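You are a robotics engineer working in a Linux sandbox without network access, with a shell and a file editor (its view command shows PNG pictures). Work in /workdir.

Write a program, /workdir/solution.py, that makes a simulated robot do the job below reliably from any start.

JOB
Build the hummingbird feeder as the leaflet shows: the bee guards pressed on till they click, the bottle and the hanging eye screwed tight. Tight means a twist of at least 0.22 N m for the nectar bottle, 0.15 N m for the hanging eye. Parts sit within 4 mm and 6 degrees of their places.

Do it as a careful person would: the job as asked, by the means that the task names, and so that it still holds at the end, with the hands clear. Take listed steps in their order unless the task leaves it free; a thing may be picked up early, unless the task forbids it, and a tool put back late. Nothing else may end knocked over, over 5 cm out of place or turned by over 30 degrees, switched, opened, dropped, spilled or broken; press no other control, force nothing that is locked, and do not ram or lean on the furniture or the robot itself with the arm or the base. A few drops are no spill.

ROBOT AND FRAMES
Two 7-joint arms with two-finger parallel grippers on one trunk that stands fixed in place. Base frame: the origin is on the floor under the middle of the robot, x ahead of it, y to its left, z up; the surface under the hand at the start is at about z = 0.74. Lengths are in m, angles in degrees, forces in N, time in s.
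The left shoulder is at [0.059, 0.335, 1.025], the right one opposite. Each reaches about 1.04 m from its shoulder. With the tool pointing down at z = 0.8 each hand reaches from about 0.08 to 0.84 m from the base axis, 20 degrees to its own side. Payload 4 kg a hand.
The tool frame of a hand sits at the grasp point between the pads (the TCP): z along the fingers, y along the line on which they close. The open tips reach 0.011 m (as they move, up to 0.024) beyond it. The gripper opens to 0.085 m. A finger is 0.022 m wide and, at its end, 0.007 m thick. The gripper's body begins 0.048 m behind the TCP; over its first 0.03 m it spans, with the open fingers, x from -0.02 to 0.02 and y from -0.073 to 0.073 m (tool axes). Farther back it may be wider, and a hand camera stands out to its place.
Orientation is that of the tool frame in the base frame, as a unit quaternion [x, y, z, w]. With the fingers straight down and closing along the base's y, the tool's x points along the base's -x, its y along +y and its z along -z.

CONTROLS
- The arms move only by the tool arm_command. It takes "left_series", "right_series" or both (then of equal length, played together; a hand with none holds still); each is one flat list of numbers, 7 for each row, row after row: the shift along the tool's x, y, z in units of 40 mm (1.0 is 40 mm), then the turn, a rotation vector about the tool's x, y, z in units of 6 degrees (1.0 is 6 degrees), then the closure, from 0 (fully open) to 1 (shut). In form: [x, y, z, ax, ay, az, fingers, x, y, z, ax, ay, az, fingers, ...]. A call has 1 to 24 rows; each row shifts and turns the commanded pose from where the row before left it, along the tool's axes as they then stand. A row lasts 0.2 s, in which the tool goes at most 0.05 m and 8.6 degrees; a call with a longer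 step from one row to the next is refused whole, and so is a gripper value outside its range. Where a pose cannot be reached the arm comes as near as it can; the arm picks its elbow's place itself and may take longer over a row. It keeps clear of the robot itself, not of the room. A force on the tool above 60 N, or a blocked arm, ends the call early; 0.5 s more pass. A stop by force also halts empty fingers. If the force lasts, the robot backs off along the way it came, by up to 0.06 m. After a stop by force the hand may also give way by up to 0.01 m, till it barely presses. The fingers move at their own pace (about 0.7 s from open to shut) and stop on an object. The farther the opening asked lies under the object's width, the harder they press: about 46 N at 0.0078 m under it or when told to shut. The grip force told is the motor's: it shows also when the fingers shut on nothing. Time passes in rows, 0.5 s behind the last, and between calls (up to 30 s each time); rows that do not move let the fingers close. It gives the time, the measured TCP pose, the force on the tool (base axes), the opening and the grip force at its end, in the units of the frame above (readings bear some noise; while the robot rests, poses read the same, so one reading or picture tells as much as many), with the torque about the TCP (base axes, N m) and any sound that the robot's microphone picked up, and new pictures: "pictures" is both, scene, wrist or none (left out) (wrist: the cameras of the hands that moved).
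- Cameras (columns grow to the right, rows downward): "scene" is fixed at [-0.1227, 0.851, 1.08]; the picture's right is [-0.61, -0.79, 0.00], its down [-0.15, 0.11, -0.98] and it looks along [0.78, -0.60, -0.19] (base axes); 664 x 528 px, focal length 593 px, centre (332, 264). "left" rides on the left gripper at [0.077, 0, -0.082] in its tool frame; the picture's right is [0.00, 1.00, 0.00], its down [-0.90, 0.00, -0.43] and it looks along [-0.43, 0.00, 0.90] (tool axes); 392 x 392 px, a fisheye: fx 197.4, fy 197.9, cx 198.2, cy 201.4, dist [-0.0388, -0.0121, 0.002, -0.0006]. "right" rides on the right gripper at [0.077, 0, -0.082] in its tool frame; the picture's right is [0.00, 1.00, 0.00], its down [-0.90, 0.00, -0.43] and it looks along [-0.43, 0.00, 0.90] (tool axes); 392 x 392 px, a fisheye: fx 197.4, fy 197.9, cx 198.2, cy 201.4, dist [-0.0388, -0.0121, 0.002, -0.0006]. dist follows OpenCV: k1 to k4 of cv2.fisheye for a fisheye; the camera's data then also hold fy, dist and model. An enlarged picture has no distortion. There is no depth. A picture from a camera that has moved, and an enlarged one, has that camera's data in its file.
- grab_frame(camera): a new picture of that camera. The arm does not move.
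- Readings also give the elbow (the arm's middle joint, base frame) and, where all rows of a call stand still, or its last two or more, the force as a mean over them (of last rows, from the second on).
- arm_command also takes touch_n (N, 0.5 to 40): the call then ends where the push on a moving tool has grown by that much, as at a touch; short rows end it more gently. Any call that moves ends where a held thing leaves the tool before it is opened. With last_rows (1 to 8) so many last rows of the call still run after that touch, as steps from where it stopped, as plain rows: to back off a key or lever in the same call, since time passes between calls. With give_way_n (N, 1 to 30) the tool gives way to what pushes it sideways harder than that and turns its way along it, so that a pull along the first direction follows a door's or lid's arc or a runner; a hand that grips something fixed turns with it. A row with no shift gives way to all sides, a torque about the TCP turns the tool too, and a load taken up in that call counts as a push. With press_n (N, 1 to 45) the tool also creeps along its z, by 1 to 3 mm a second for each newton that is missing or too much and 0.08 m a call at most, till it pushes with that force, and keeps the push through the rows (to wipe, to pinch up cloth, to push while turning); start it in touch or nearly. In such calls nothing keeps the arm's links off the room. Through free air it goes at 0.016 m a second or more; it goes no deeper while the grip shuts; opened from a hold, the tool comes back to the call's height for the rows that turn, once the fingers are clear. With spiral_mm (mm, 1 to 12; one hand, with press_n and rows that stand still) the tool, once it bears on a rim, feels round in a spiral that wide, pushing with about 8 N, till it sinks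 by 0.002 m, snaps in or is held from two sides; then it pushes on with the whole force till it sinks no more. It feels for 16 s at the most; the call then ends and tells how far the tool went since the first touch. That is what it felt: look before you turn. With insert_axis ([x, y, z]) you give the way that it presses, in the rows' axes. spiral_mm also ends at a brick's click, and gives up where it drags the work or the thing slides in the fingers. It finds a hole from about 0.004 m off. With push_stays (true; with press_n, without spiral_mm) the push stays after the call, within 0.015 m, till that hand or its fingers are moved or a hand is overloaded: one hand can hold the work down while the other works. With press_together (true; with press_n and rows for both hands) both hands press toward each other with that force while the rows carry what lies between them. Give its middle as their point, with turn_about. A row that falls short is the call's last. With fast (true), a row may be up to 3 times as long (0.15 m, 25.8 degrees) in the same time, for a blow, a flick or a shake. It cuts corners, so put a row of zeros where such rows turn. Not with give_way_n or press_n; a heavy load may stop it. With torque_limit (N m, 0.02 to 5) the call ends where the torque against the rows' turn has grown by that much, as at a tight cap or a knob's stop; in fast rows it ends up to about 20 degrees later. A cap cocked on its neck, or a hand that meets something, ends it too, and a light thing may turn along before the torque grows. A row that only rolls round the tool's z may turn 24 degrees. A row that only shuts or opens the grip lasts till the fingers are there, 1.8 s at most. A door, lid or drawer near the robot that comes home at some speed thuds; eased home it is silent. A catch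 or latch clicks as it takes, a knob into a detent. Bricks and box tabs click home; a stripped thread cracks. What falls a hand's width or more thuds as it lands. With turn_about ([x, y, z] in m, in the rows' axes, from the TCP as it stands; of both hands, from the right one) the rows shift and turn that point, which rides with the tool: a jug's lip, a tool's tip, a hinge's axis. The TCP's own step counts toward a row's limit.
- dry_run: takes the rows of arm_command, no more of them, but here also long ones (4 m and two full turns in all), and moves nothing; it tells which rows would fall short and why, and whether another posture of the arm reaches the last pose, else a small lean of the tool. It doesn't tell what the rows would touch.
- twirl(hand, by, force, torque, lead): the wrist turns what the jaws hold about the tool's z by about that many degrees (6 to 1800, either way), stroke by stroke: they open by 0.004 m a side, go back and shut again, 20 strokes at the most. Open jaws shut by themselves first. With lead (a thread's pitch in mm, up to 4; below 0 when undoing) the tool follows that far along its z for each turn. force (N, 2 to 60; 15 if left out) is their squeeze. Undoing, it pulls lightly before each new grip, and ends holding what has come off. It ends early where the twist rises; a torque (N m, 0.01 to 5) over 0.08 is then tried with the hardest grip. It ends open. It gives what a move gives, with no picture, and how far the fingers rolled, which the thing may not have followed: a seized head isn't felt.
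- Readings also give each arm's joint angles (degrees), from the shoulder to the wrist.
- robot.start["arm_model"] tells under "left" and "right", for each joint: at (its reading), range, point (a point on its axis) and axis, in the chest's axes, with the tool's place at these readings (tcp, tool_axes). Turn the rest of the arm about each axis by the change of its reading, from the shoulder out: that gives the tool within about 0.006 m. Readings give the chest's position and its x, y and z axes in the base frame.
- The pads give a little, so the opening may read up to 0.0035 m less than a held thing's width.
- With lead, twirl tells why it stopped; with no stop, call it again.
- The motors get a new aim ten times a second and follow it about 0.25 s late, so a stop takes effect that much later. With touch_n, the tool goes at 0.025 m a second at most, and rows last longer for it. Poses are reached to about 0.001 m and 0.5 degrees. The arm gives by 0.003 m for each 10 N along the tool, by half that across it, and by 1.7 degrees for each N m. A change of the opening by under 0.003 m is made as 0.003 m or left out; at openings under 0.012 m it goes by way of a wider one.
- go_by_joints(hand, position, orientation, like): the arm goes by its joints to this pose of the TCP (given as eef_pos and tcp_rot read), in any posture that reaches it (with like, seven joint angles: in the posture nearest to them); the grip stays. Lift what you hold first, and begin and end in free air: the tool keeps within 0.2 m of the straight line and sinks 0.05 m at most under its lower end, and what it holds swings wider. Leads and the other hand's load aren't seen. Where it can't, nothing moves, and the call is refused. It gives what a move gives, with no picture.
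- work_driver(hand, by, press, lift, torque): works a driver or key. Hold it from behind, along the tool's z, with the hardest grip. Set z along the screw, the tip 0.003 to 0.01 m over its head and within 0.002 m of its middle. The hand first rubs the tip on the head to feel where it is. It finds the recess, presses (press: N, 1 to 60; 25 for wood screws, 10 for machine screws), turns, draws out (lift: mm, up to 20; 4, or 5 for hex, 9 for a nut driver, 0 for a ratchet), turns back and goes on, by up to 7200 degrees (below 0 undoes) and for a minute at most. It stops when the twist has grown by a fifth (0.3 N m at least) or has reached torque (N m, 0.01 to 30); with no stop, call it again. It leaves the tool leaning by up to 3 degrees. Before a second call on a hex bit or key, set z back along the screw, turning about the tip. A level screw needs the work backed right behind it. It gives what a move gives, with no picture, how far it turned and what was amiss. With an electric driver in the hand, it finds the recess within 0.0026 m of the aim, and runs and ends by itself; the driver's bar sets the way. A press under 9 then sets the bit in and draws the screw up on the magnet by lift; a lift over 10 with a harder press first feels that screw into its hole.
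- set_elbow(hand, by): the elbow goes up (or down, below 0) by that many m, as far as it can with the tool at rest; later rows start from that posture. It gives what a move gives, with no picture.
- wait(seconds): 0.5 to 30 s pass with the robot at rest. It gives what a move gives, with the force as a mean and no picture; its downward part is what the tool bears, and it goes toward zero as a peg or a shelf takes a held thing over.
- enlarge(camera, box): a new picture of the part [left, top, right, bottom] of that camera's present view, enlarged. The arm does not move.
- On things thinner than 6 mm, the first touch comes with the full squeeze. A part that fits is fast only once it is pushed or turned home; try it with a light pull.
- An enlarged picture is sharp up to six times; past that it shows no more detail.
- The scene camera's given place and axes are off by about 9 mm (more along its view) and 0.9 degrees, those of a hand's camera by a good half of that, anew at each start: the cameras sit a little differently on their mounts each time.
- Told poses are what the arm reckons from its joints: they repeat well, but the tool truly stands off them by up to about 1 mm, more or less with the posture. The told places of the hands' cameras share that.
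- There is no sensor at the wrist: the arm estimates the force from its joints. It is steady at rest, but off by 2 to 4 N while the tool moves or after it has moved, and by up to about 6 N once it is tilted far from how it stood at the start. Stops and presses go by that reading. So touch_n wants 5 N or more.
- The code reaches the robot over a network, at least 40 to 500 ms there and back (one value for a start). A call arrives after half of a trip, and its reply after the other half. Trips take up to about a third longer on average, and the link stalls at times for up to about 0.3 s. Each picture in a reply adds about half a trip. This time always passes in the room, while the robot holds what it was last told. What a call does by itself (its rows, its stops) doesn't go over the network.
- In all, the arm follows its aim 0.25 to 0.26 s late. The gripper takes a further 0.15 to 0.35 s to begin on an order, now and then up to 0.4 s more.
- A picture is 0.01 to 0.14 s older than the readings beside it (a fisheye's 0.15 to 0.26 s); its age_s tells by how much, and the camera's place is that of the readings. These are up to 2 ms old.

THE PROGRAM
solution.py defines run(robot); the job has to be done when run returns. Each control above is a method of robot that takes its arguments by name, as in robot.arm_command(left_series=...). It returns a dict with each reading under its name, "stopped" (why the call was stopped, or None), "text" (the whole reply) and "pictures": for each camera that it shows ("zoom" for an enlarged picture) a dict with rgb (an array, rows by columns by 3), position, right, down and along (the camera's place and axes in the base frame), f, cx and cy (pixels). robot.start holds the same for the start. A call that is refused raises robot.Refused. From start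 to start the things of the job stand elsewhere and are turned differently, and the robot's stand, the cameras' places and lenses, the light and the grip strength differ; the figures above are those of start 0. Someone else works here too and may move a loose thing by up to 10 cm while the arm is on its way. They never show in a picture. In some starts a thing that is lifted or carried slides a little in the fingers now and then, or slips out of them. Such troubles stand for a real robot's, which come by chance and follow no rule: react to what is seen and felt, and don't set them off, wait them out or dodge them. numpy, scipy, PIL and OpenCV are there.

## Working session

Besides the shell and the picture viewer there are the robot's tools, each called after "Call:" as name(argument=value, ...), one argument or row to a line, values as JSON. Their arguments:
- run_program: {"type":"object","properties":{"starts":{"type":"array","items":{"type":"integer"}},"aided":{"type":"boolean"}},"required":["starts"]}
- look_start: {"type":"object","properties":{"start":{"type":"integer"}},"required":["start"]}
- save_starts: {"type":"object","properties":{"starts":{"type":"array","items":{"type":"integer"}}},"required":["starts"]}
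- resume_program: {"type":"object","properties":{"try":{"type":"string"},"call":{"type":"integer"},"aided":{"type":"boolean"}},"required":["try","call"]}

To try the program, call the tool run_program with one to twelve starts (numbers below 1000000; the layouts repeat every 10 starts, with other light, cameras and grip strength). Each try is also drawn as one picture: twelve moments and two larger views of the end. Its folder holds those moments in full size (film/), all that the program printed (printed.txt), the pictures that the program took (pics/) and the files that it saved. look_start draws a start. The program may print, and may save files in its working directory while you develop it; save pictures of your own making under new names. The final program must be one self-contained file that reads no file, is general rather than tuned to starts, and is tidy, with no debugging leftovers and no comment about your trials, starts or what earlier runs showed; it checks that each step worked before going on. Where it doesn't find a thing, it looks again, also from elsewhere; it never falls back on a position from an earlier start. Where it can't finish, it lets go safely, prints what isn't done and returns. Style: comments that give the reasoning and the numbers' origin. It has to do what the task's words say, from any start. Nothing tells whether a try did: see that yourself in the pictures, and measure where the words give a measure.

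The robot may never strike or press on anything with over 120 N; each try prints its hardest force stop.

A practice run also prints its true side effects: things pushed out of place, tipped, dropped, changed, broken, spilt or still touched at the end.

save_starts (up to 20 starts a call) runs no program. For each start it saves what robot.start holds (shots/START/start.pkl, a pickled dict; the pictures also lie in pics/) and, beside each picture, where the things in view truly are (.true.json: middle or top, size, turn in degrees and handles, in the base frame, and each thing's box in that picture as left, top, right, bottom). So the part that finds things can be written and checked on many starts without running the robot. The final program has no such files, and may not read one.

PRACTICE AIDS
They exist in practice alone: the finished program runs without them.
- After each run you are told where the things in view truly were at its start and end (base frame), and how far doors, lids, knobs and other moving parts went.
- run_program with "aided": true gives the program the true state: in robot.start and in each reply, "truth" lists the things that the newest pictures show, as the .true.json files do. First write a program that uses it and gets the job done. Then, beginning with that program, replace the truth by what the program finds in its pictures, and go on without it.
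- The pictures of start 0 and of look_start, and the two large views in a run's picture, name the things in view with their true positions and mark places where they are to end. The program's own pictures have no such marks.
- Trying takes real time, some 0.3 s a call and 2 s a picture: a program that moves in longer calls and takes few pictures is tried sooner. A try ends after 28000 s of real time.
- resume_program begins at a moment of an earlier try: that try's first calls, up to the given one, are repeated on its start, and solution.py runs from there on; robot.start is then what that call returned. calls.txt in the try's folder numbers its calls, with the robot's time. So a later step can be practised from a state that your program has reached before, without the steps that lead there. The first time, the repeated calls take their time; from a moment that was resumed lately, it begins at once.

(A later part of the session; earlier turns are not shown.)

```bash
cd /workdir; cat src/4_room.py
```

```text
# ------------------------------------------------------ parts on the table

@dataclass(frozen=True)
class Grip:
    """One way to hold a part, in mm."""
    at: float           # height on the part's axis at which the pads bear
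    depth: float        # how far under that point their lowest corner goes
    width: float        # the opening on the part
    wide: float         # the opening that goes round it
    tight: float        # the opening asked to hold it; None if that has to be felt
    aside: float = 0    # a ring is taken by its wall, this far from its axis
    first: float = 0    # the camera stands at this angle to the part's x ...
    step: float = 15    # ... plus a multiple of this
    tilts: tuple = (28, 36, 20, 10, 0)   # best first: at 28 the camera looks straight down on the part's place
    banks: tuple = (0,)   # the hand may lean this far sideways round a lying part, to reach farther
    give: float = 4     # the opening may read this much under the width, as the pads or the part give
    gauged: bool = False   # the depth has to be exact, so it is measured from a touch of the table


@dataclass(frozen=True)
class Fitting:
    """How a part goes on the feeder, in mm; the heights are those of its foot over the table."""
    spigot: Shape       # what it goes over
    top: float          # the top of that
    entered: float      # under this height it has gone over it, and does not stand on its rim
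    seat: float
    clear: float        # it is measured at this height ...
    short: float        # ... and this far short of its place, so that the camera sees both
    release: float      # the opening that lets go of it without touching its neighbours
    pace: float = 4     # it is lowered by this much a row; a narrow hole wants time to centre it


@dataclass(eq=False)
class Kind:
    name: str
    shape: Shape
    colour: str         # the patch of colour by which it is found
    count: int
    leans: tuple        # the leans at which it comes to rest, the likeliest first
    fitting: Fitting = None
    upright: Grip = None
    lying: tuple = ()     # best first
    inverted: Grip = None   # for a part that lies on its head
    anchor: Grip = None   # holds the whole feeder by it, from the side
    carry: Grip = None    # takes the place of the upright grip for a move across the table
    fill: float = 0.7     # at least this share of its outline shows its colour

    def face(self, pose):
        """What can be seen of it clearly from above at that pose."""
        if self.shape is EYE and abs((pose.p[2] - TABLE) / MM - self.fitting.seat) < 5:
            return CROWN
        return CAP if self.shape is BOTTLE and pose.lean < 20 else self.shape


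# Hollow plastic and rubber are squeezed by 2 to 3 mm, solid parts as hard as the hand can.
BASE_KIND = Kind('feeder base', BASE, 'red', 1, (0,), anchor=Grip(46, 5, 26, 34, 20, tilts=(20, 10, 28, 36)))
RING_KIND = Kind('perch ring', RING, 'green', 1, (0,), Fitting(POSTS, 30, 12, 8, 62, 0, 20),
                 Grip(8, 5, 7.6, 22, 0, 97.8, 18, 36, (0, 10, 20, 28)), fill=0.25)
# Taken by its wall the gasket stays round. The fingers have to get under the middle of that wall, or they
# ride up on it, and yet leave 2 mm of it free to go over the neck when the inner one lands there.
GASKET_KIND = Kind('gasket', GASKET, 'black', 1, (0,), Fitting(NECK, 50, 56, 30, 64, 30, 23),
                   Grip(6, 4, 10.5, 20, 4.5, 13.9, tilts=(0,), gauged=True),
                   carry=Grip(6, 4, 39.8, 50, 17, tilts=(0,), give=23))
FLOWER_KIND = Kind('flower', FLOWER, 'white', 5, (0, 180, 60), Fitting(POST, 54, 34, 30, 63, 22, 38),
                   Grip(12, 8, 31, 45, 28, 0, 18, 36), (Grip(12, 8, 31, 45, 28),), Grip(4.5, 4.5, 19.2, 33, 16))
GUARD_KIND = Kind('bee guard', GUARD, 'yellow', 5, (0, 90, 180, 155), Fitting(POST, 54, 48.5, 44.5, 63, 22, 25, 2.5),
                  Grip(9, 6.3, 15.2, 30, 0), (Grip(9, 6.5, 15.2, 30, 0),), Grip(6, 6, 15.2, 30, 0),
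                  anchor=Grip(6.2, 4.2, 15.2, 28, 0, tilts=(70, 60)))
BOTTLE_KIND = Kind('nectar bottle', BOTTLE, 'clear', 1, (90, 0), Fitting(NECK, 50, 46, 36, 70, 50, 72),
                   Grip(100, 10, 58, 78, 0, tilts=(0,)),
                   (Grip(80, 17, 58, 80, 0), Grip(80, 9, 58, 74, 0, banks=(0, 20, -20))),
                   anchor=Grip(48, 4.4, 58, 78, 0, tilts=(80, 70, 60)))
MOAT_KIND = Kind('ant moat', MOAT, 'red', 1, (0, 180, 85), Fitting(STUD, 181, 155, 151, 190, 40, 70),
                 Grip(15, 10, 53, 70, 50), (Grip(13, 10, 53, 70, 50),), Grip(10, 8, 52, 70, 49))
EYE_KIND = Kind('hanging eye', EYE, 'yellow', 1, (105, 0), Fitting(STUD, 181, 177, 171, 190, 20, 42, 2.5),
                Grip(28, 10, 5.2, 24, 0, 0, 90, 180, (0,)),
                (Grip(28, 5.4, 29.9, 48, 26), Grip(4.6, 2, 21.2, 29, 0, banks=(22, -22))))
KINDS = [BOTTLE_KIND, BASE_KIND, RING_KIND, MOAT_KIND, EYE_KIND, GUARD_KIND, FLOWER_KIND, GASKET_KIND]


@dataclass(eq=False)
class Part:
    kind: Kind
    pose: Pose
    sharpness: float = 0   # pixels per metre in the picture that gave its pose
    seat: Pose = None      # its pose on the base, once it is there
    wound: float = 0       # how far it has been screwed on
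    done: bool = False     # checked, and clicked or tight if it has to be

    @property
    def middle(self):
        return self.pose(self.kind.shape.middle)

    @property
    def points(self):
        return self.pose(self.kind.shape.corners)

    @property
    def floor(self):
        return self.points[:, 2].min()

    def mask(self, view, margin=0.0):
        """Where it shows in that view, with a margin round it."""
        grow = 1 + int(margin * view.scale(self.middle)) if margin else 0
        return view.paint(self.kind.shape.pieces, self.pose, grow) > 0

    def whole(self, view):
        return view.sees(view.project(self.points)).all()


def hollow(view, pose):
    """Whether a guard at that pose shows the hole in its foot, which is half as bright as its closed top."""
    middle, rim = (np.median(pick(view.smooth[..., 1], view.project(pose(lathe([(r, 14.5)]))))) for r in (2, 5.5))
    return middle < 0.7 * rim


def identify(view, kind, pixel, floor, reach, best=Fit(None)):
    """Fits that kind of part round that pixel, in whichever of its resting poses suits best."""
    shape = kind.shape
    for lean in kind.leans:
        if best.support > 0.75:
            break
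        guess = shape.resting(view.meet(pixel, shape.resting(UP, floor, lean)(shape.middle)[2]), floor, lean)
        found = fit(view, kind.face(guess), guess, reach, range(0, 360, 15) if lean % 180 else shape.turns)
        if shape is GUARD and lean == 0 and hollow(view, found.pose):
            continue
        # An unlikelier pose has to be clearly better, the more so the fewer pixels there are to tell by.
        if found.support > best.support + 0.04 + 3 / (shape.radius * view.scale(guess.p)):
            best = found
    return best


class Room:
    """The table as the cameras saw it: its top, the leaflet and the parts."""
    CELL, CORNER, CELLS = 0.0025, np.array([0.25, -0.7]), np.array([380, 660])

    def __init__(self):
        self.forget()

    def forget(self):
        self.parts = []
        self.wood = np.zeros(self.CELLS // 4, bool)
        self.paper = np.zeros(self.CELLS // 4, bool)
        self.top = np.zeros(self.CELLS, np.uint8)
        self.fixed = np.full(self.CELLS, TABLE, np.float32)

    def loose(self, kind=None):
        return [part for part in self.parts if part.seat is None and kind in (None, part.kind)]

    def mounted(self, *kinds):
        return [part for part in self.parts if part.seat is not None and part.kind in kinds]

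    def wants(self, kind):
        return sum(part.done for part in self.mounted(kind)) < kind.count

    def misses(self, kind):
        return sum(part.kind is kind for part in self.parts) < kind.count

    def off_feeder(self, points):
        """How far the nearest of the points lies outside the feeder as it now is."""
        if not self.mounted(BASE_KIND):
            return np.inf
        rim = RING_RADIUS if self.mounted(RING_KIND) else BASE_RADIUS
        return np.linalg.norm((points - self.one(BASE_KIND).pose.p) * FLAT, axis=-1).min() - rim

    def one(self, kind):
        """The best-seen part of that kind, if there is any."""
        found = [part for part in self.parts if part.kind is kind]
        return max(found, key=lambda part: (part.seat is not None, part.sharpness), default=None)

    def cells(self, points):
        index = np.clip(((points[..., :2] - self.CORNER) / self.CELL).astype(int), 0, self.CELLS - 1)
        return index[..., 0], index[..., 1]

    def grid(self, every):
        """The middles of squares that many cells wide, on the table."""
        xs, ys = (self.CORNER[k] + self.CELL * every * (np.arange(self.CELLS[k] // every) + 0.5) for k in (0, 1))
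        return np.stack(np.meshgrid(xs, ys, [TABLE], indexing='ij'), axis=-1)[:, :, 0]

    def chart(self, view):
        """Adds a view from high up to the map of the table top and the leaflet."""
        pixels = view.project(self.grid(4))
        seen = view.sees(pixels)
        self.wood |= seen & (pick(view.tint('wood'), pixels) > 0.5)
        self.paper |= seen & (pick(view.tint('white'), pixels) > 0.85) & (pick(view.smooth[..., 1], pixels) > 100)
        solid = cv2.morphologyEx(self.wood.astype(np.uint8), cv2.MORPH_OPEN, np.ones((5, 5), np.uint8))
        top = np.zeros_like(solid)
        if solid.any():
            cv2.fillConvexPoly(top, cv2.convexHull(cv2.findNonZero(solid)), 1)
        # The leaflet is the one white thing wider than 19 cm that has table in front of it, as the floor has not.
        # It is 0.26 m high and leans back at 60 to 65 degrees.
        paper = cv2.morphologyEx(np.uint8(self.paper & ~self.wood), cv2.MORPH_CLOSE, np.ones((3, 3), np.uint8))
        paper &= top & (np.cumsum(top, axis=0) > 15)
        paper = np.maximum.accumulate(cv2.morphologyEx(paper, cv2.MORPH_OPEN, np.ones((3, 19), np.uint8)), axis=0)
        height = np.minimum(2.2 * 4 * self.CELL * np.cumsum(paper, axis=0), 0.28)
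        self.fixed = (TABLE + np.kron(height, np.ones((4, 4)))).astype(np.float32)
        self.top = np.kron(top, np.ones((4, 4), np.uint8))

    def relief(self, margin, parts):
        """Height of the leaflet and of these parts over each cell, spread sideways by the margin."""
        heights = self.fixed.copy()
        solids = [part.pose(solid) for part in parts for solid in part.kind.shape.pieces]
        for solid in sorted(solids, key=lambda corners: corners[:, 2].max()):
            hull = cv2.convexHull(((solid[:, 1::-1] - self.CORNER[::-1]) / self.CELL * 8 - 4).astype(np.int32))
            cv2.fillConvexPoly(heights, hull, float(solid[:, 2].max()) + 2 * MM, shift=3)
        width = 2 * int(round(margin / self.CELL)) + 1
        return cv2.dilate(heights, cv2.getStructuringElement(cv2.MORPH_ELLIPSE, (width, width)))

    def headroom(self, relief, points):
        """How far the points stay above the relief."""
        return float((points[:, 2] - relief[self.cells(points)]).min())

    def others(self, *parts):
        return [part for part in self.parts if part not in parts]

    def move_base(self, pose):
        self.one(BASE_KIND).pose = pose
        for part in self.parts:
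            if part.seat is not None:
                part.pose = pose @ part.seat

    def notice(self, view):
        """Brings the list of loose parts up to date from that view."""
        wood = view.tint('wood') > 0.5
        bare = wood & (view.tint('black') < 0)
        for part in self.loose():
            if view.scale(part.middle) > 600 and part.whole(view) and bare[part.mask(view, 0.006)].mean() > 0.96:
                self.parts.remove(part)   # it is no longer where it was
        for colour in dict.fromkeys(kind.colour for kind in KINDS):
            for patch in view.patches(colour):
                if self.explains(view, patch, colour):
                    continue
                self.add(view, self.recognise(view, patch, colour, wood))
                # Parts that touch show as one patch, so what the known ones leave of it is tried by itself.
                rest = patch.copy()
                for part in self.around(view, patch, colour):
                    rest &= ~part.mask(view, 0.001)
                for piece in split(rest) if rest.sum() < 0.9 * patch.sum() else ():
                    self.add(view, self.recognise(view, piece, colour, wood))

    def around(self, view, patch, colour):
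        """The known parts near the patch that can show its colour. Gloss looks clear, and the bottle has all colours."""
        pixel = np.argwhere(patch).mean(axis=0)[::-1]
        return [part for part in self.parts
                if (colour in part.kind.shape.solids or colour == 'clear' or part.kind is BOTTLE_KIND)
                and np.linalg.norm(view.project(part.middle) - pixel) < 2 * part.kind.shape.radius * view.scale(part.middle)]

    def explains(self, view, patch, colour):
        """Whether a known part covers the patch, and another look at it would tell nothing new."""
        for part in self.around(view, patch, colour):
            sharper = part.kind.colour == colour and view.scale(part.middle) > 1.4 * part.sharpness and part.whole(view)
            if (part.seat is not None or not sharper) and part.mask(view, 0.003)[patch].mean() > 0.85:
                return True
        return False

    def recognise(self, view, patch, colour, wood):
        """The part that shows as that patch, if any."""
        hull = cv2.convexHull(cv2.findNonZero(patch.astype(np.uint8)))
        filled = cv2.fillConvexPoly(np.zeros(patch.shape, np.uint8), hull, 1)
        pixel = np.argwhere(filled).mean(axis=0)[::-1]
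        place = view.meet(pixel, TABLE + 0.01)
        scale = view.scale(place)
        # Wood round the patch tells a part from its picture on the leaflet and from things on the floor.
        border = (cv2.dilate(filled, np.ones((11, 11), np.uint8)) > filled) & (view.hidden == 0)
        if not border.any() or wood[border].mean() < 0.25 or self.fixed[self.cells(place)] > 0.8:
            return None
        best, best_score = None, 0.33
        for kind in KINDS:
            # Under 14 pixels across, a guard cannot be told from the eye's nut.
            if kind.colour != colour or 2 * kind.shape.radius * scale < 14 or scale < 280:
                continue
            nominal = view.paint(kind.shape.pieces, kind.shape.resting(place, TABLE, kind.leans[0])).sum()
            if not 0.4 < filled.sum() / max(nominal, 1) < 2.6:
                continue
            found = identify(view, kind, pixel, TABLE, 0.3 * kind.shape.radius + 0.002)
            if found.pose and view.sees(view.project(found.pose(kind.shape.corners))).mean() > 0.7:
                covered = view.paint(kind.shape.pieces, found.pose, 1)[patch].mean()
                shown = (view.tint(colour) > 0.35) & (view.hidden == 0)
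                coloured = shown[view.paint(kind.shape.solids[colour], found.pose) > 0].mean()
                if kind.face(found.pose) is CAP:   # from above, only the stud tells it from a glossy moat
                    coloured *= view.tint('yellow')[view.paint(BOTTLE.solids['yellow'], found.pose, 2) > 0].max() > 0.5
                score = found.support * covered ** 2 * min(1, coloured / kind.fill) ** 2
                if score > best_score:
                    best, best_score = Part(kind, found.pose, scale), score
        return best

    def add(self, view, new):
        """Enters a sighting, as the part that was known at that place if there is one."""
        if new is None or len(self.mounted(new.kind)) == new.kind.count:
            return
        if new.kind is not RING_KIND and self.off_feeder(new.points) < 0.003:
            return   # it may lie at any angle there, so it is looked for as a stray
        for part in self.parts:
            if part.kind is new.kind and apart(part.middle, new.middle) < max(0.012, 0.6 * new.kind.shape.radius):
                better = new.sharpness > 0.7 * part.sharpness or apart(part.middle, new.middle) > 0.008
                if better and part.seat is None:
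                    part.pose, part.sharpness = new.pose, new.sharpness
                return
        # A piece of a part can pass for a smaller one, as the eye's nut does for a guard.
        for part in self.loose():
            small, large = sorted((part, new), key=lambda one: one.kind.shape.radius)
            if part.kind.colour == new.kind.colour and pick(large.mask(view), view.project(small.middle)):
                if small is new:
                    return
                self.parts.remove(part)
        self.parts.append(new)


    def stray(self, view, kind):
        """The pixel at which that kind's colour shows on or against the feeder, where no known part explains it."""
        shape, scale = kind.shape, view.scale(self.one(BASE_KIND).middle)
        mask = np.any([np.zeros(view.hidden.shape, bool), *view.patches(kind.colour)], axis=0)
        for part in self.parts:
            if kind.colour in part.kind.shape.solids:
                mask &= ~part.mask(view, 0.0005)
        # Slivers under 2 mm are rims of known parts, and the ring's 7 mm bars may cut a patch in two.
        for operation, size in ((cv2.MORPH_OPEN, 0.002), (cv2.MORPH_CLOSE, 0.008)):
            mask = cv2.morphologyEx(np.uint8(mask), operation, np.ones((int(size * scale) | 1,) * 2, np.uint8))
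        least = 0.2 * view.paint(shape.pieces, shape.resting(self.one(BASE_KIND).middle, TABLE, kind.leans[0])).sum()
        for patch in sorted(split(mask), key=np.sum, reverse=True):
            pixel, radius = cv2.minEnclosingCircle(cv2.findNonZero(np.uint8(patch)))
            # The floor beyond the table's edge can look white or black, but it runs out of the picture.
            if not least < patch.sum() == patch[2:-2, 2:-2].sum() or radius > 2.5 * shape.radius * scale:
                continue
            if self.off_feeder(view.meet(np.array(pixel), TABLE + 0.015)) < shape.radius + 0.006:
                return np.array(pixel)
        return None
```

```bash
cd /workdir; cat src/2_shapes.py src/3_vision.py
```

```text
# ------------------------------------------------------------------ shapes
# Sizes in mm, measured on close pictures of the parts. A part's frame has its
# origin in the middle of its foot and z along its axis, as it sits on the feeder.

def lathe(profile, at=(0, 0), sides=24):
    """Corners of a convex turned solid; the profile holds (radius, height) pairs."""
    angles = np.arange(sides) * 2 * np.pi / sides
    return np.array([[at[0] + r * np.cos(a), at[1] + r * np.sin(a), z]
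                     for r, z in profile for a in angles]) * MM


def hoop(section, sides=32):
    """A ring with that cross-section, cut into convex wedges."""
    rims = lathe(section, sides=sides).reshape(len(section), sides, 3)
    return [np.vstack([rims[:, k - 1], rims[:, k]]) for k in range(sides)]


def box(xs, ys, zs):
    return np.array([[x, y, z] for x in xs for y in ys for z in zs]) * MM


def tube(radius, middle, height):
    """Cross-section of a round tube, for hoop()."""
    return [(middle + radius * np.cos(a), height + radius * np.sin(a)) for a in np.arange(12) * np.pi / 6]


def fives(radius):
    """Five places on a circle, the first one on the x axis."""
    return [radius * level(72 * k)[:2] for k in range(5)]


@dataclass(eq=False)
class Shape:
    solids: dict                                  # colour -> convex solids of that colour
    creases: list = field(default_factory=list)   # (x, y, z, radius): rims that show only by their shading
    period: float = 0                             # it looks the same after this turn; 0 if it is round

    @cached_property
    def pieces(self):
        return [solid for solids in self.solids.values() for solid in solids]

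    @cached_property
    def corners(self):
        return np.vstack(self.pieces)

    @cached_property
    def middle(self):
        heights = self.corners[:, 2] if self.solids else np.array(self.creases)[:, 2] * MM
        return UP * (heights.min() + heights.max()) / 2

    @cached_property
    def radius(self):
        return float(np.linalg.norm(self.corners - self.middle, axis=1).max())

    @property
    def turns(self):
        """The turns about its axis that a search has to try."""
        return np.arange(-0.5, 0.5, 1 / 12) * self.period if self.period else (0,)

    def resting(self, middle, floor, lean=0, yaw=0):
        """Its pose on a floor of that height, with its middle over that point and its axis leaning towards the yaw."""
        return self.lying_as(spin(UP * yaw) @ spin((0, lean, 0)), middle, floor)

    def lying_as(self, R, middle, floor):
        return Pose((middle - R @ self.middle) * FLAT + UP * (floor - (self.corners @ R[2]).min()), R)


def moved(solid, vector, at=(0, 0, 0)):
    return Pose(np.array(at) * MM, spin(vector))(solid)


TABLE = 0.74
DECK, DECK_RADIUS, BASE_RADIUS, POST_CIRCLE, RING_RADIUS = 0.030, 0.066, 0.074, 0.046, 0.102

# What the parts go over, with heights counted from the table.
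POST = Shape({}, [(0, 0, 54, 3.0), (0, 0, 52.7, 3.9)])
NECK = Shape({}, [(0, 0, 50, 11.6), (0, 0, 50, 8.8)])
STUD = Shape({'yellow': [lathe([(3, 171), (3, 180), (2.4, 181)], sides=16)]})
POSTS = Shape({}, [(*at, 54, 3.0) for at in fives(46)] + NECK.creases, 72)

BASE = Shape({'red': [lathe([(72, 0), (73.9, 4), (73.9, 8)], sides=64), lathe([(13, 30), (13, 50)]),
                      lathe([(66, 8), (66, 26), (65, 29), (62, 30)], sides=64)]
              + [lathe([(4, 30), (4, 54)], at, 12) for at in fives(46)]},
             POSTS.creases, 72)
RING = Shape({'green': [lathe([(73, 0), (73, 13)], sides=48)]
              + hoop([(95.35, 7.3), (101.7, 7.3), (101.7, 11.3), (95.35, 11.3)], 40)
              + [moved(box((70, 97), (-4.3, 4.3), (7.4, 10.6)), UP * 72 * k) for k in range(5)]}, period=72)
GASKET = Shape({'black': hoop([(13.8, 0), (19.9, 0), (19.9, 6), (13.8, 6)])})
FLOWER = Shape({'white': [lathe([(9.6, 0), (9.6, 10)]), lathe([(15.4, 10.2), (12, 14)], sides=40)]
                + [lathe([(8.7, 11.15), (8.7, 14)], at) for at in fives(7.57)]}, [(0, 0, 14, 4.4)], 72)
DOME = lathe([(7.6, 0), (7.6, 10.3), (7.1, 12), (4.3, 14), (1.5, 15)])
GUARD = Shape({'yellow': [DOME], 'shade': [DOME]})   # its glossy rim loses its colour, but not its edge
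CAP = Shape({'red': [lathe([(18, 115)], sides=32)]})   # all that shows clearly of a standing bottle
COLLAR = lathe([(21.2, 0), (21.2, 15)])
WALL = lathe([(12.7, 15.8), (29, 43.6), (29, 107.6), (27, 112), (20.5, 115)], sides=32)
BOTTLE = Shape({'red': [COLLAR], 'clear': [COLLAR, WALL * [28 / 29, 28 / 29, 1]], 'shade': [COLLAR, WALL],
                'yellow': [lathe([(3, 115), (3, 145)], sides=12)]})
MOAT = Shape({'red': [lathe([(25, 0), (26.8, 20)], sides=40)]}, [(0, 0, 20, 23.65), (0, 0, 20, 7.95), (0, 0, 20, 3.6)])
NUT = lathe([(10.6, 0), (10.6, 9.3), (3, 14.6)])
LOOP = [moved(wedge, (0, 90, 0), (0, 0, 28)) for wedge in hoop(tube(2.6, 12.35, 0), 24)]
EYE = Shape({'yellow': [NUT] + LOOP, 'shade': [NUT]}, period=180)
CROWN = Shape({'yellow': [lathe([(10.4, 9.3), (3, 14.6)])] + LOOP}, period=180)   # in the moat, its side mirrors the red


def fingertip(opening):
    """How far the tips stand beyond the TCP; the fingers swing on links 57 mm long."""
    return np.sqrt(0.05715 ** 2 - (min(opening, 0.086) / 2 - 0.0049) ** 2) - 0.0326


def hand_boxes(opening):
    """The fingers, their links and the palm at that opening, as (x, y, z) ranges in mm in the tool's frame."""
    y, z = opening / 2 / MM, fingertip(opening) / MM
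    finger = [((-11, 11), (y + 0.5, y + 7.5), (z - 38, z)),
              ((-13.5, 13.5), (y + 7, y + 14), (z - 40, z - 13)),
              ((-19.5, 19.5), (y + 2, y + 31), (-50, z - 38))]
    wide = 64 + y / 4.7
    return (finger + [(xs, (-ys[1], -ys[0]), zs) for xs, ys, zs in finger]
            + [((-20, 20), (-wide, wide), (-95, -48)), ((-37, 37), (-43, 43), (-145, -78))])


# Out of the camera's sight: the camera with its bracket, the plug opposite, and the wrist.
WRIST_BOXES = [((55, 99), (-22, 22), (-110, -66)), ((-66, -30), (-25, 25), (-140, -85)),
               ((30, 87), (-45, 45), (-185, -110)), ((-48, 48), (-48, 48), (-340, -145))]


@lru_cache
def hand_points(opening_mm):
    """Points about 8 mm apart on the surface of the hand and wrist, in the tool's frame."""
    clouds = []
    for ranges in hand_boxes(opening_mm * MM) + WRIST_BOXES:
        grid = np.stack(np.meshgrid(*[np.linspace(a, b, 2 + int((b - a) / 9)) for a, b in ranges]), -1).reshape(-1, 3)
        clouds.append(grid[np.any((grid == grid.min(axis=0)) | (grid == grid.max(axis=0)), axis=1)])
    return np.vstack(clouds) * MM


# ------------------------------------------------------------------ vision

class View:
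    """One picture of a hand camera, with the camera's place and colours corrected."""
    WOOD = np.array([155, 125, 77])   # the table as an average camera shows it

    def __init__(self, picture, tool, opening, mount, gains=1):
        self.picture, self.tool, self.opening = picture, tool, opening
        self.size = np.array(picture['rgb'].shape[1::-1])
        self.focal = np.array([picture['f'], picture.get('fy', picture['f'])])
        self.middle = np.array([picture['cx'], picture['cy']])
        self.lens = picture['dist'] if picture.get('model') == 'fisheye' else None
        self.mount(mount)
        self.smooth = cv2.GaussianBlur(np.float32(picture['rgb'] * gains), (0, 0), 0.8)
        # Ratios of the channels hardly change in the hand's shadow. The 4 keeps noise in the dark small.
        log = np.log(self.smooth + 4)
        self.redness = log[..., 0] - log[..., 1]
        self.yellowness = log[..., 1] - log[..., 2]
        self.tints = {}

    def mount(self, error):
        """Corrects the told place of the camera by a shift and a turn in the tool's axes."""
        told = np.array([self.picture[name] for name in ('right', 'down', 'along')])
        self.eye = self.picture['position'] + self.tool.R @ error[:3]
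        self.axes = told @ spin(self.tool.R @ error[3:]).T

    def balance(self):
        """The gains that take out the camera's colour cast. Most of the table ahead of the hand is bare wood."""
        ahead = np.stack(np.meshgrid(np.linspace(0.04, 0.3, 40), np.linspace(-0.2, 0.2, 40), [0]), -1).reshape(-1, 3)
        return self.WOOD / np.median(pick(self.smooth, self.project(self.tool.p * FLAT + UP * TABLE + ahead)), axis=0)

    @cached_property
    def hidden(self):
        """Mask of what the hand covers, and of the dark corners round a fisheye picture."""
        mask = self.paint([box(*ranges) for ranges in hand_boxes(self.opening)], self.tool, 1)
        if self.lens is not None:
            columns, rows = np.meshgrid(*map(np.arange, self.size))
            mask[np.hypot(columns - self.middle[0], rows - self.middle[1]) > 1.03 * self.focal[0]] = 1
        return mask

    def project(self, points):
        d = (np.asarray(points) - self.eye) @ self.axes.T
        if self.lens is None:
            return d[..., :2] / np.maximum(d[..., 2:], 0.005) * self.focal + self.middle
        side = np.linalg.norm(d[..., :2], axis=-1, keepdims=True) + 1e-12
        angle = np.arctan2(side, d[..., 2:])
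        bent = angle * np.polyval([*self.lens[::-1], 1], angle ** 2)
        return d[..., :2] / side * bent * self.focal + self.middle

    def meet(self, pixel, height):
        """Where the ray through that pixel reaches that height."""
        flat = (np.asarray(pixel, float) - self.middle) / self.focal
        if self.lens is not None:
            flat = cv2.fisheye.undistortPoints(flat.reshape(1, 1, 2), np.eye(3), np.array(self.lens))[0, 0]
        ray = flat @ self.axes[:2] + self.axes[2]
        return self.eye + ray * (height - self.eye[2]) / min(ray[2], -1e-3)

    def scale(self, point):
        """Pixels per metre at that point."""
        step = self.project([point, point + self.axes[0] * MM, point + self.axes[1] * MM])
        return float(np.linalg.norm(step[1:] - step[0], axis=1).mean() / MM)

    def tint(self, colour):
        """How well each pixel fits that colour: about 0 on wood, about 1 on the part."""
        if colour not in self.tints:
            # (redness, yellowness): wood (0.21, 0.48), white (0.05, 0.1), red (over 0.8, 0.05),
            # yellow and brass (0.3, over 1), green (under -0.2, 0.4), the bottle's wall (0.3, 0.15).
            a, b, rgb = self.redness, self.yellowness, self.smooth
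            tint = {
                'red': lambda: (a - 0.4 * b - 0.15) / 0.5,
                'yellow': lambda: (b + 1.5 * np.minimum(a, 0) - 0.58) / 0.5,
                'green': lambda: (0.15 - a) / 0.35,
                'white': lambda: (0.44 - np.hypot(a - 0.05, b - 0.08)) / 0.3 * ramp(rgb[..., 2], 25, 45),
                'black': lambda: np.log(100 / (rgb[..., 0] + 8)) / 0.7,
                'clear': lambda: (0.42 - b) / 0.2,
                'wood': lambda: (0.24 - np.hypot(a - 0.22, (b - 0.52) * 0.8)) / 0.1,
                'shade': lambda: np.log(rgb @ [0.5, 1, 1] + 50) / 0.1,
            }[colour]().astype(np.float32)
            self.tints[colour] = tint if colour in ('shade', 'black') else np.clip(tint, -0.2, 1.6)
        return self.tints[colour]

    def patches(self, colour):
        """Masks of the connected patches that are clearly of that colour."""
        a, b = self.redness, self.yellowness
        mask = {
            'red': lambda: self.tint('red') > 0.7,
            'yellow': lambda: self.tint('yellow') > 0.5,
            'green': lambda: (a < -0.02) & (b > 0.25),
            'white': lambda: (self.tint('white') > 0.85) & (a < 0.15) & (self.smooth[..., 0] > 60),
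            'black': lambda: (self.tint('black') > 0.6) & (np.abs(a) < 0.25) & (b < 0.36),
            'clear': lambda: (b < 0.3) & (a > 0.14) & (a < 0.7),
        }[colour]() & (self.hidden == 0)
        mask = mask.astype(np.uint8)
        if colour == 'clear':   # the blurred rim of every red thing has this colour too
            mask = cv2.morphologyEx(mask, cv2.MORPH_OPEN, np.ones((4, 4), np.uint8))
        return split(mask)

    def paint(self, solids, pose, grow=0):
        """Mask of the solids at that pose, grown by so many pixels."""
        mask = np.zeros(self.size[::-1], np.uint8)
        for solid in solids:
            hull = cv2.convexHull(np.clip(self.project(pose(solid)) * 16, -1e5, 1e5).astype(np.int32))
            cv2.fillConvexPoly(mask, hull, 1, shift=4)
        return cv2.dilate(mask, np.ones((2 * grow + 1,) * 2, np.uint8)) if grow else mask

    def hide(self, shape, pose):
        """Leaves a part in the fingers out of all later searches in this picture."""
        own = np.any([self.tint(colour) > 0.3 for colour in shape.solids], axis=0)
        self.hidden |= cv2.dilate(self.paint(shape.pieces, pose, 3) & own, np.ones((5, 5), np.uint8))

    def sees(self, pixels):
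        """Whether these pixels lie in the picture and are not hidden by the hand."""
        inside = np.all((pixels > 2) & (pixels < self.size - 3), axis=-1)
        return inside & (pick(self.hidden, pixels) == 0)


def split(mask):
    """The connected patches of a mask, without the specks."""
    count, labels, stats, _ = cv2.connectedComponentsWithStats(cv2.dilate(np.uint8(mask), np.ones((3, 3), np.uint8)))
    return [(labels == k) & (mask > 0) for k in range(1, count) if stats[k, cv2.CC_STAT_AREA] >= 45]


def pick(image, pixels):
    """The image's values at the nearest pixels."""
    column = np.clip(np.rint(pixels[..., 0]).astype(int), 0, image.shape[1] - 1)
    row = np.clip(np.rint(pixels[..., 1]).astype(int), 0, image.shape[0] - 1)
    return image[row, column]


@dataclass
class Contour:
    colour: str
    points: np.ndarray     # in the part's frame
    pixels: np.ndarray
    normals: np.ndarray    # in the picture, pointing out of the part

    def __getitem__(self, keep):
        return Contour(self.colour, self.points[keep], self.pixels[keep], self.normals[keep])


def outline(view, shape, pose, spacing=4.0):
    """The visible silhouette of each colour of the shape, and its creases, as points about so many pixels apart."""
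    groups = [(colour, solids, True) for colour, solids in shape.solids.items()]
    if shape.creases:
        groups.append(('shade', [lathe([(r, z)], (x, y), 32) for x, y, z, r in shape.creases], False))
    contours = []
    for colour, solids, merge in groups:
        ends = []
        for solid in solids:
            order = cv2.convexHull(view.project(pose(solid)).astype(np.float32), returnPoints=False)[:, 0]
            ends.append(np.stack([solid[order], solid[np.roll(order, -1)]], axis=1))
        ends = np.concatenate(ends)
        sides = np.diff(view.project(pose(ends)), axis=1)[:, 0]
        length = np.clip(np.linalg.norm(sides, axis=1), 1e-6, 500)
        run = np.cumsum(length)
        along = np.arange(spacing / 2, run[-1], spacing)
        side = np.searchsorted(run, along)
        share = ((run[side] - along) / length[side])[:, None]
        points = ends[side, 0] * share + ends[side, 1] * (1 - share)
        normals = sides[side, ::-1] * [1, -1] / length[side, None]
        contour = Contour(colour, points, view.project(pose(points)), normals)
        keep = view.sees(contour.pixels)
        if merge and len(solids) > 1:
            keep &= pick(view.paint(solids, pose), contour.pixels + 1.6 * normals) == 0
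        if keep.any():
            contours.append(contour[keep])
    return contours


def drop(view, contour, pixels, gap):
    """How clearly the contour's colour ends at these pixels, from 0 to 1; a crease counts either way round."""
    tint, step = view.tint(contour.colour), gap * contour.normals[:, None]
    change = pick(tint, pixels - step) - pick(tint, pixels + step)
    return np.clip(np.abs(change) if contour.colour == 'shade' else change, 0, 1)


def slide(view, contours, reach):
    """The shift in the picture, up to so many pixels, at which the contours fit best, and how well."""
    every = max(1, sum(len(c.pixels) for c in contours) // 150)
    thin = [c[::every] for c in contours]
    shift = np.zeros(2)
    while True:   # from coarse to fine
        gap = max(1.2, reach / 10)
        steps = np.arange(-int(reach / gap), int(reach / gap) + 1) * gap
        shifts = np.stack(np.meshgrid(steps, steps), axis=-1).reshape(-1, 2)
        score = np.concatenate([drop(view, c, c.pixels[:, None] + shift + shifts, max(gap, 1.5)) for c in thin]).mean(0)
        best = np.argmax(score - 0.02 * np.linalg.norm(shifts, axis=1) / max(reach, 1))
        shift, reach = shift + shifts[best], 2 * gap
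        if gap < 1.6:
            return shift, score[best]


def find_edges(view, contour, reach):
    """For each contour point: how far along its normal the nearest clear edge lies, and how clear it is."""
    steps = np.arange(-np.ceil(reach) - 2, np.ceil(reach) + 3)
    where = (contour.pixels[:, None] + steps[:, None] * contour.normals[:, None]).astype(np.float32)
    profile = cv2.remap(view.tint(contour.colour), where[..., 0], where[..., 1], cv2.INTER_LINEAR,
                        borderMode=cv2.BORDER_REPLICATE)
    fall, steps = profile[:, :-2] - profile[:, 2:], steps[1:-1]
    if contour.colour == 'shade':
        fall = np.abs(fall)
    peak = (fall[:, 1:-1] >= fall[:, :-2]) & (fall[:, 1:-1] >= fall[:, 2:])
    merit = peak * np.sqrt(np.maximum(fall[:, 1:-1], 0)) * np.exp(-0.5 * (steps[1:-1] / reach) ** 2)
    best = 1 + np.argmax(merit, axis=1)
    left, top, right = (fall[np.arange(len(fall)), best + k] for k in (-1, 0, 1))
    offset = steps[best] + np.clip(0.5 * (right - left) / np.maximum(2 * top - left - right, 1e-3), -1, 1)
    return offset, ramp(top, 0.12, 0.45) * (top >= np.maximum(left, right))


@dataclass
class Edges:
    """Edges found in one view, with the points of the shape that they belong to."""
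    view: View
    points: np.ndarray
    pixels: np.ndarray
    normals: np.ndarray
    weight: np.ndarray

    def miss(self, pose):
        """Pixels by which each edge lies outside the shape at that pose."""
        return np.sum((self.pixels - self.view.project(pose(self.points))) * self.normals, axis=1)


def gather(view, contours, found):
    """Joins the contours with the (offset, weight) found for each."""
    return Edges(view, np.concatenate([c.points for c in contours]),
                 np.concatenate([c.pixels + offset[:, None] * c.normals for c, (offset, _) in zip(contours, found)]),
                 np.concatenate([c.normals for c in contours]), np.concatenate([weight for _, weight in found]))


def settle(miss, weight, spread, start, tolerance):
    """Robust least squares: the values near zero, within their spreads, for which miss(values) is least.

    Neighbouring edge points err together, so all of them count as 25 readings good to half a pixel.
    """
    values, free = np.array(start, float), np.flatnonzero(spread)
    base = miss(values)
    slopes = np.stack([(miss(values + 0.01 * spread * (np.arange(len(spread)) == k)) - base) / 0.01
                       for k in free], axis=1)
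    change = np.zeros(len(free))
    for round_ in range(5):
        left = base + slopes @ change
        trust = weight / (1 + (left / (tolerance * (3 if round_ < 2 else 1))) ** 2) ** 2 * 100 / len(weight)
        change = np.linalg.solve(slopes.T @ (slopes * trust[:, None]) + np.eye(len(free)),
                                 -slopes.T @ (base * trust) - values[free] / spread[free])
    values[free] += change * spread[free]
    return values


@dataclass
class Fit:
    pose: Pose
    support: float = 0.0   # share of the visible outline on which an edge was found
    seen: int = 0          # points of the outline that are in view
    edges: Edges = None


def fit(view, shape, guess, reach, turns=(0,), spread=None):
    """Fits the shape to the picture, up to reach from the guess and trying these turns about the vertical.

    spread tells how freely it may shift and turn (base axes). By default it keeps its height and lean.
    """
    if spread is None:
        spread = [0.02, 0.02, 0, 0, 0, 15 if shape.period or guess.lean > 20 else 0]
    spread = np.append(spread, 0.7)   # last: pixels by which blur fattens the whole outline
    scale = view.scale(guess(shape.middle))
    tried = []
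    for turn in turns:
        pose = guess.turned(UP * turn, guess(shape.middle))
        contours = outline(view, shape, pose, 6.0)
        if contours:
            shift, score = slide(view, contours, reach * scale)
            if len(turns) > 1:   # the true turn may lie between two that are tried, so its far ends get some leeway
                gap = np.radians(turns[1] - turns[0]) / 4 * np.ptp(np.vstack([c.pixels for c in contours]), axis=0).max()
                score += np.concatenate([drop(view, c, c.pixels[:, None] + shift, max(gap, 1.5)) for c in contours]).mean()
            tried.append((shift, score, pose, contours))
    if not tried:
        return Fit(guess)
    shift, _, start, contours = max(tried, key=lambda entry: entry[1])
    edges = gather(view, contours, [(c.normals @ shift, np.ones(len(c.pixels))) for c in contours])
    values = np.zeros(7)
    # A part that may turn can be off by some degrees yet, which moves its far ends most.
    first = 2.5 + (0.07 * np.ptp(edges.pixels, axis=0).max() / 2 if spread[3:6].any() else 0)
    for search in (None, first, (first + 2) / 2, 2.0):
        if search:
            contours = outline(view, shape, start.nudged(values))
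            if not contours:
                return Fit(guess)
            edges = gather(view, contours, [find_edges(view, c, search) for c in contours])
        values = settle(lambda v: edges.miss(start.nudged(v)) - v[6], edges.weight, spread, values,
                        search / 2 if search else 100)
    pose = start.nudged(values)
    close = np.abs(edges.miss(pose) - values[6]) < max(1.2, 0.35 * MM * scale)
    return Fit(pose, float(np.mean(close * edges.weight)), len(close), edges)


def calibrate(sightings, pose, mount):
    """The camera's mount error and the part's pose that explain the edges in all views of one upright part."""
    # The mounts are off by some 5 mm and half a degree; the part stands on the table.
    spread = np.array([0.006] * 3 + [0.7] * 3 + [0.02, 0.02, 0, 0, 0, 10, 0.7])

    def miss(values):
        for edges in sightings:
            edges.view.mount(values[:6])
        return np.concatenate([edges.miss(pose.nudged(values[6:12])) - values[12] for edges in sightings])

    weight = np.concatenate([edges.weight for edges in sightings]) * len(sightings)
    values = np.append(mount, np.zeros(7))
    for tolerance in (100, 3, 1):
        values = settle(miss, weight, spread, values, tolerance)
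    return values[:6], pose.nudged(values[6:12]), float(np.median(np.abs(miss(values))))
```

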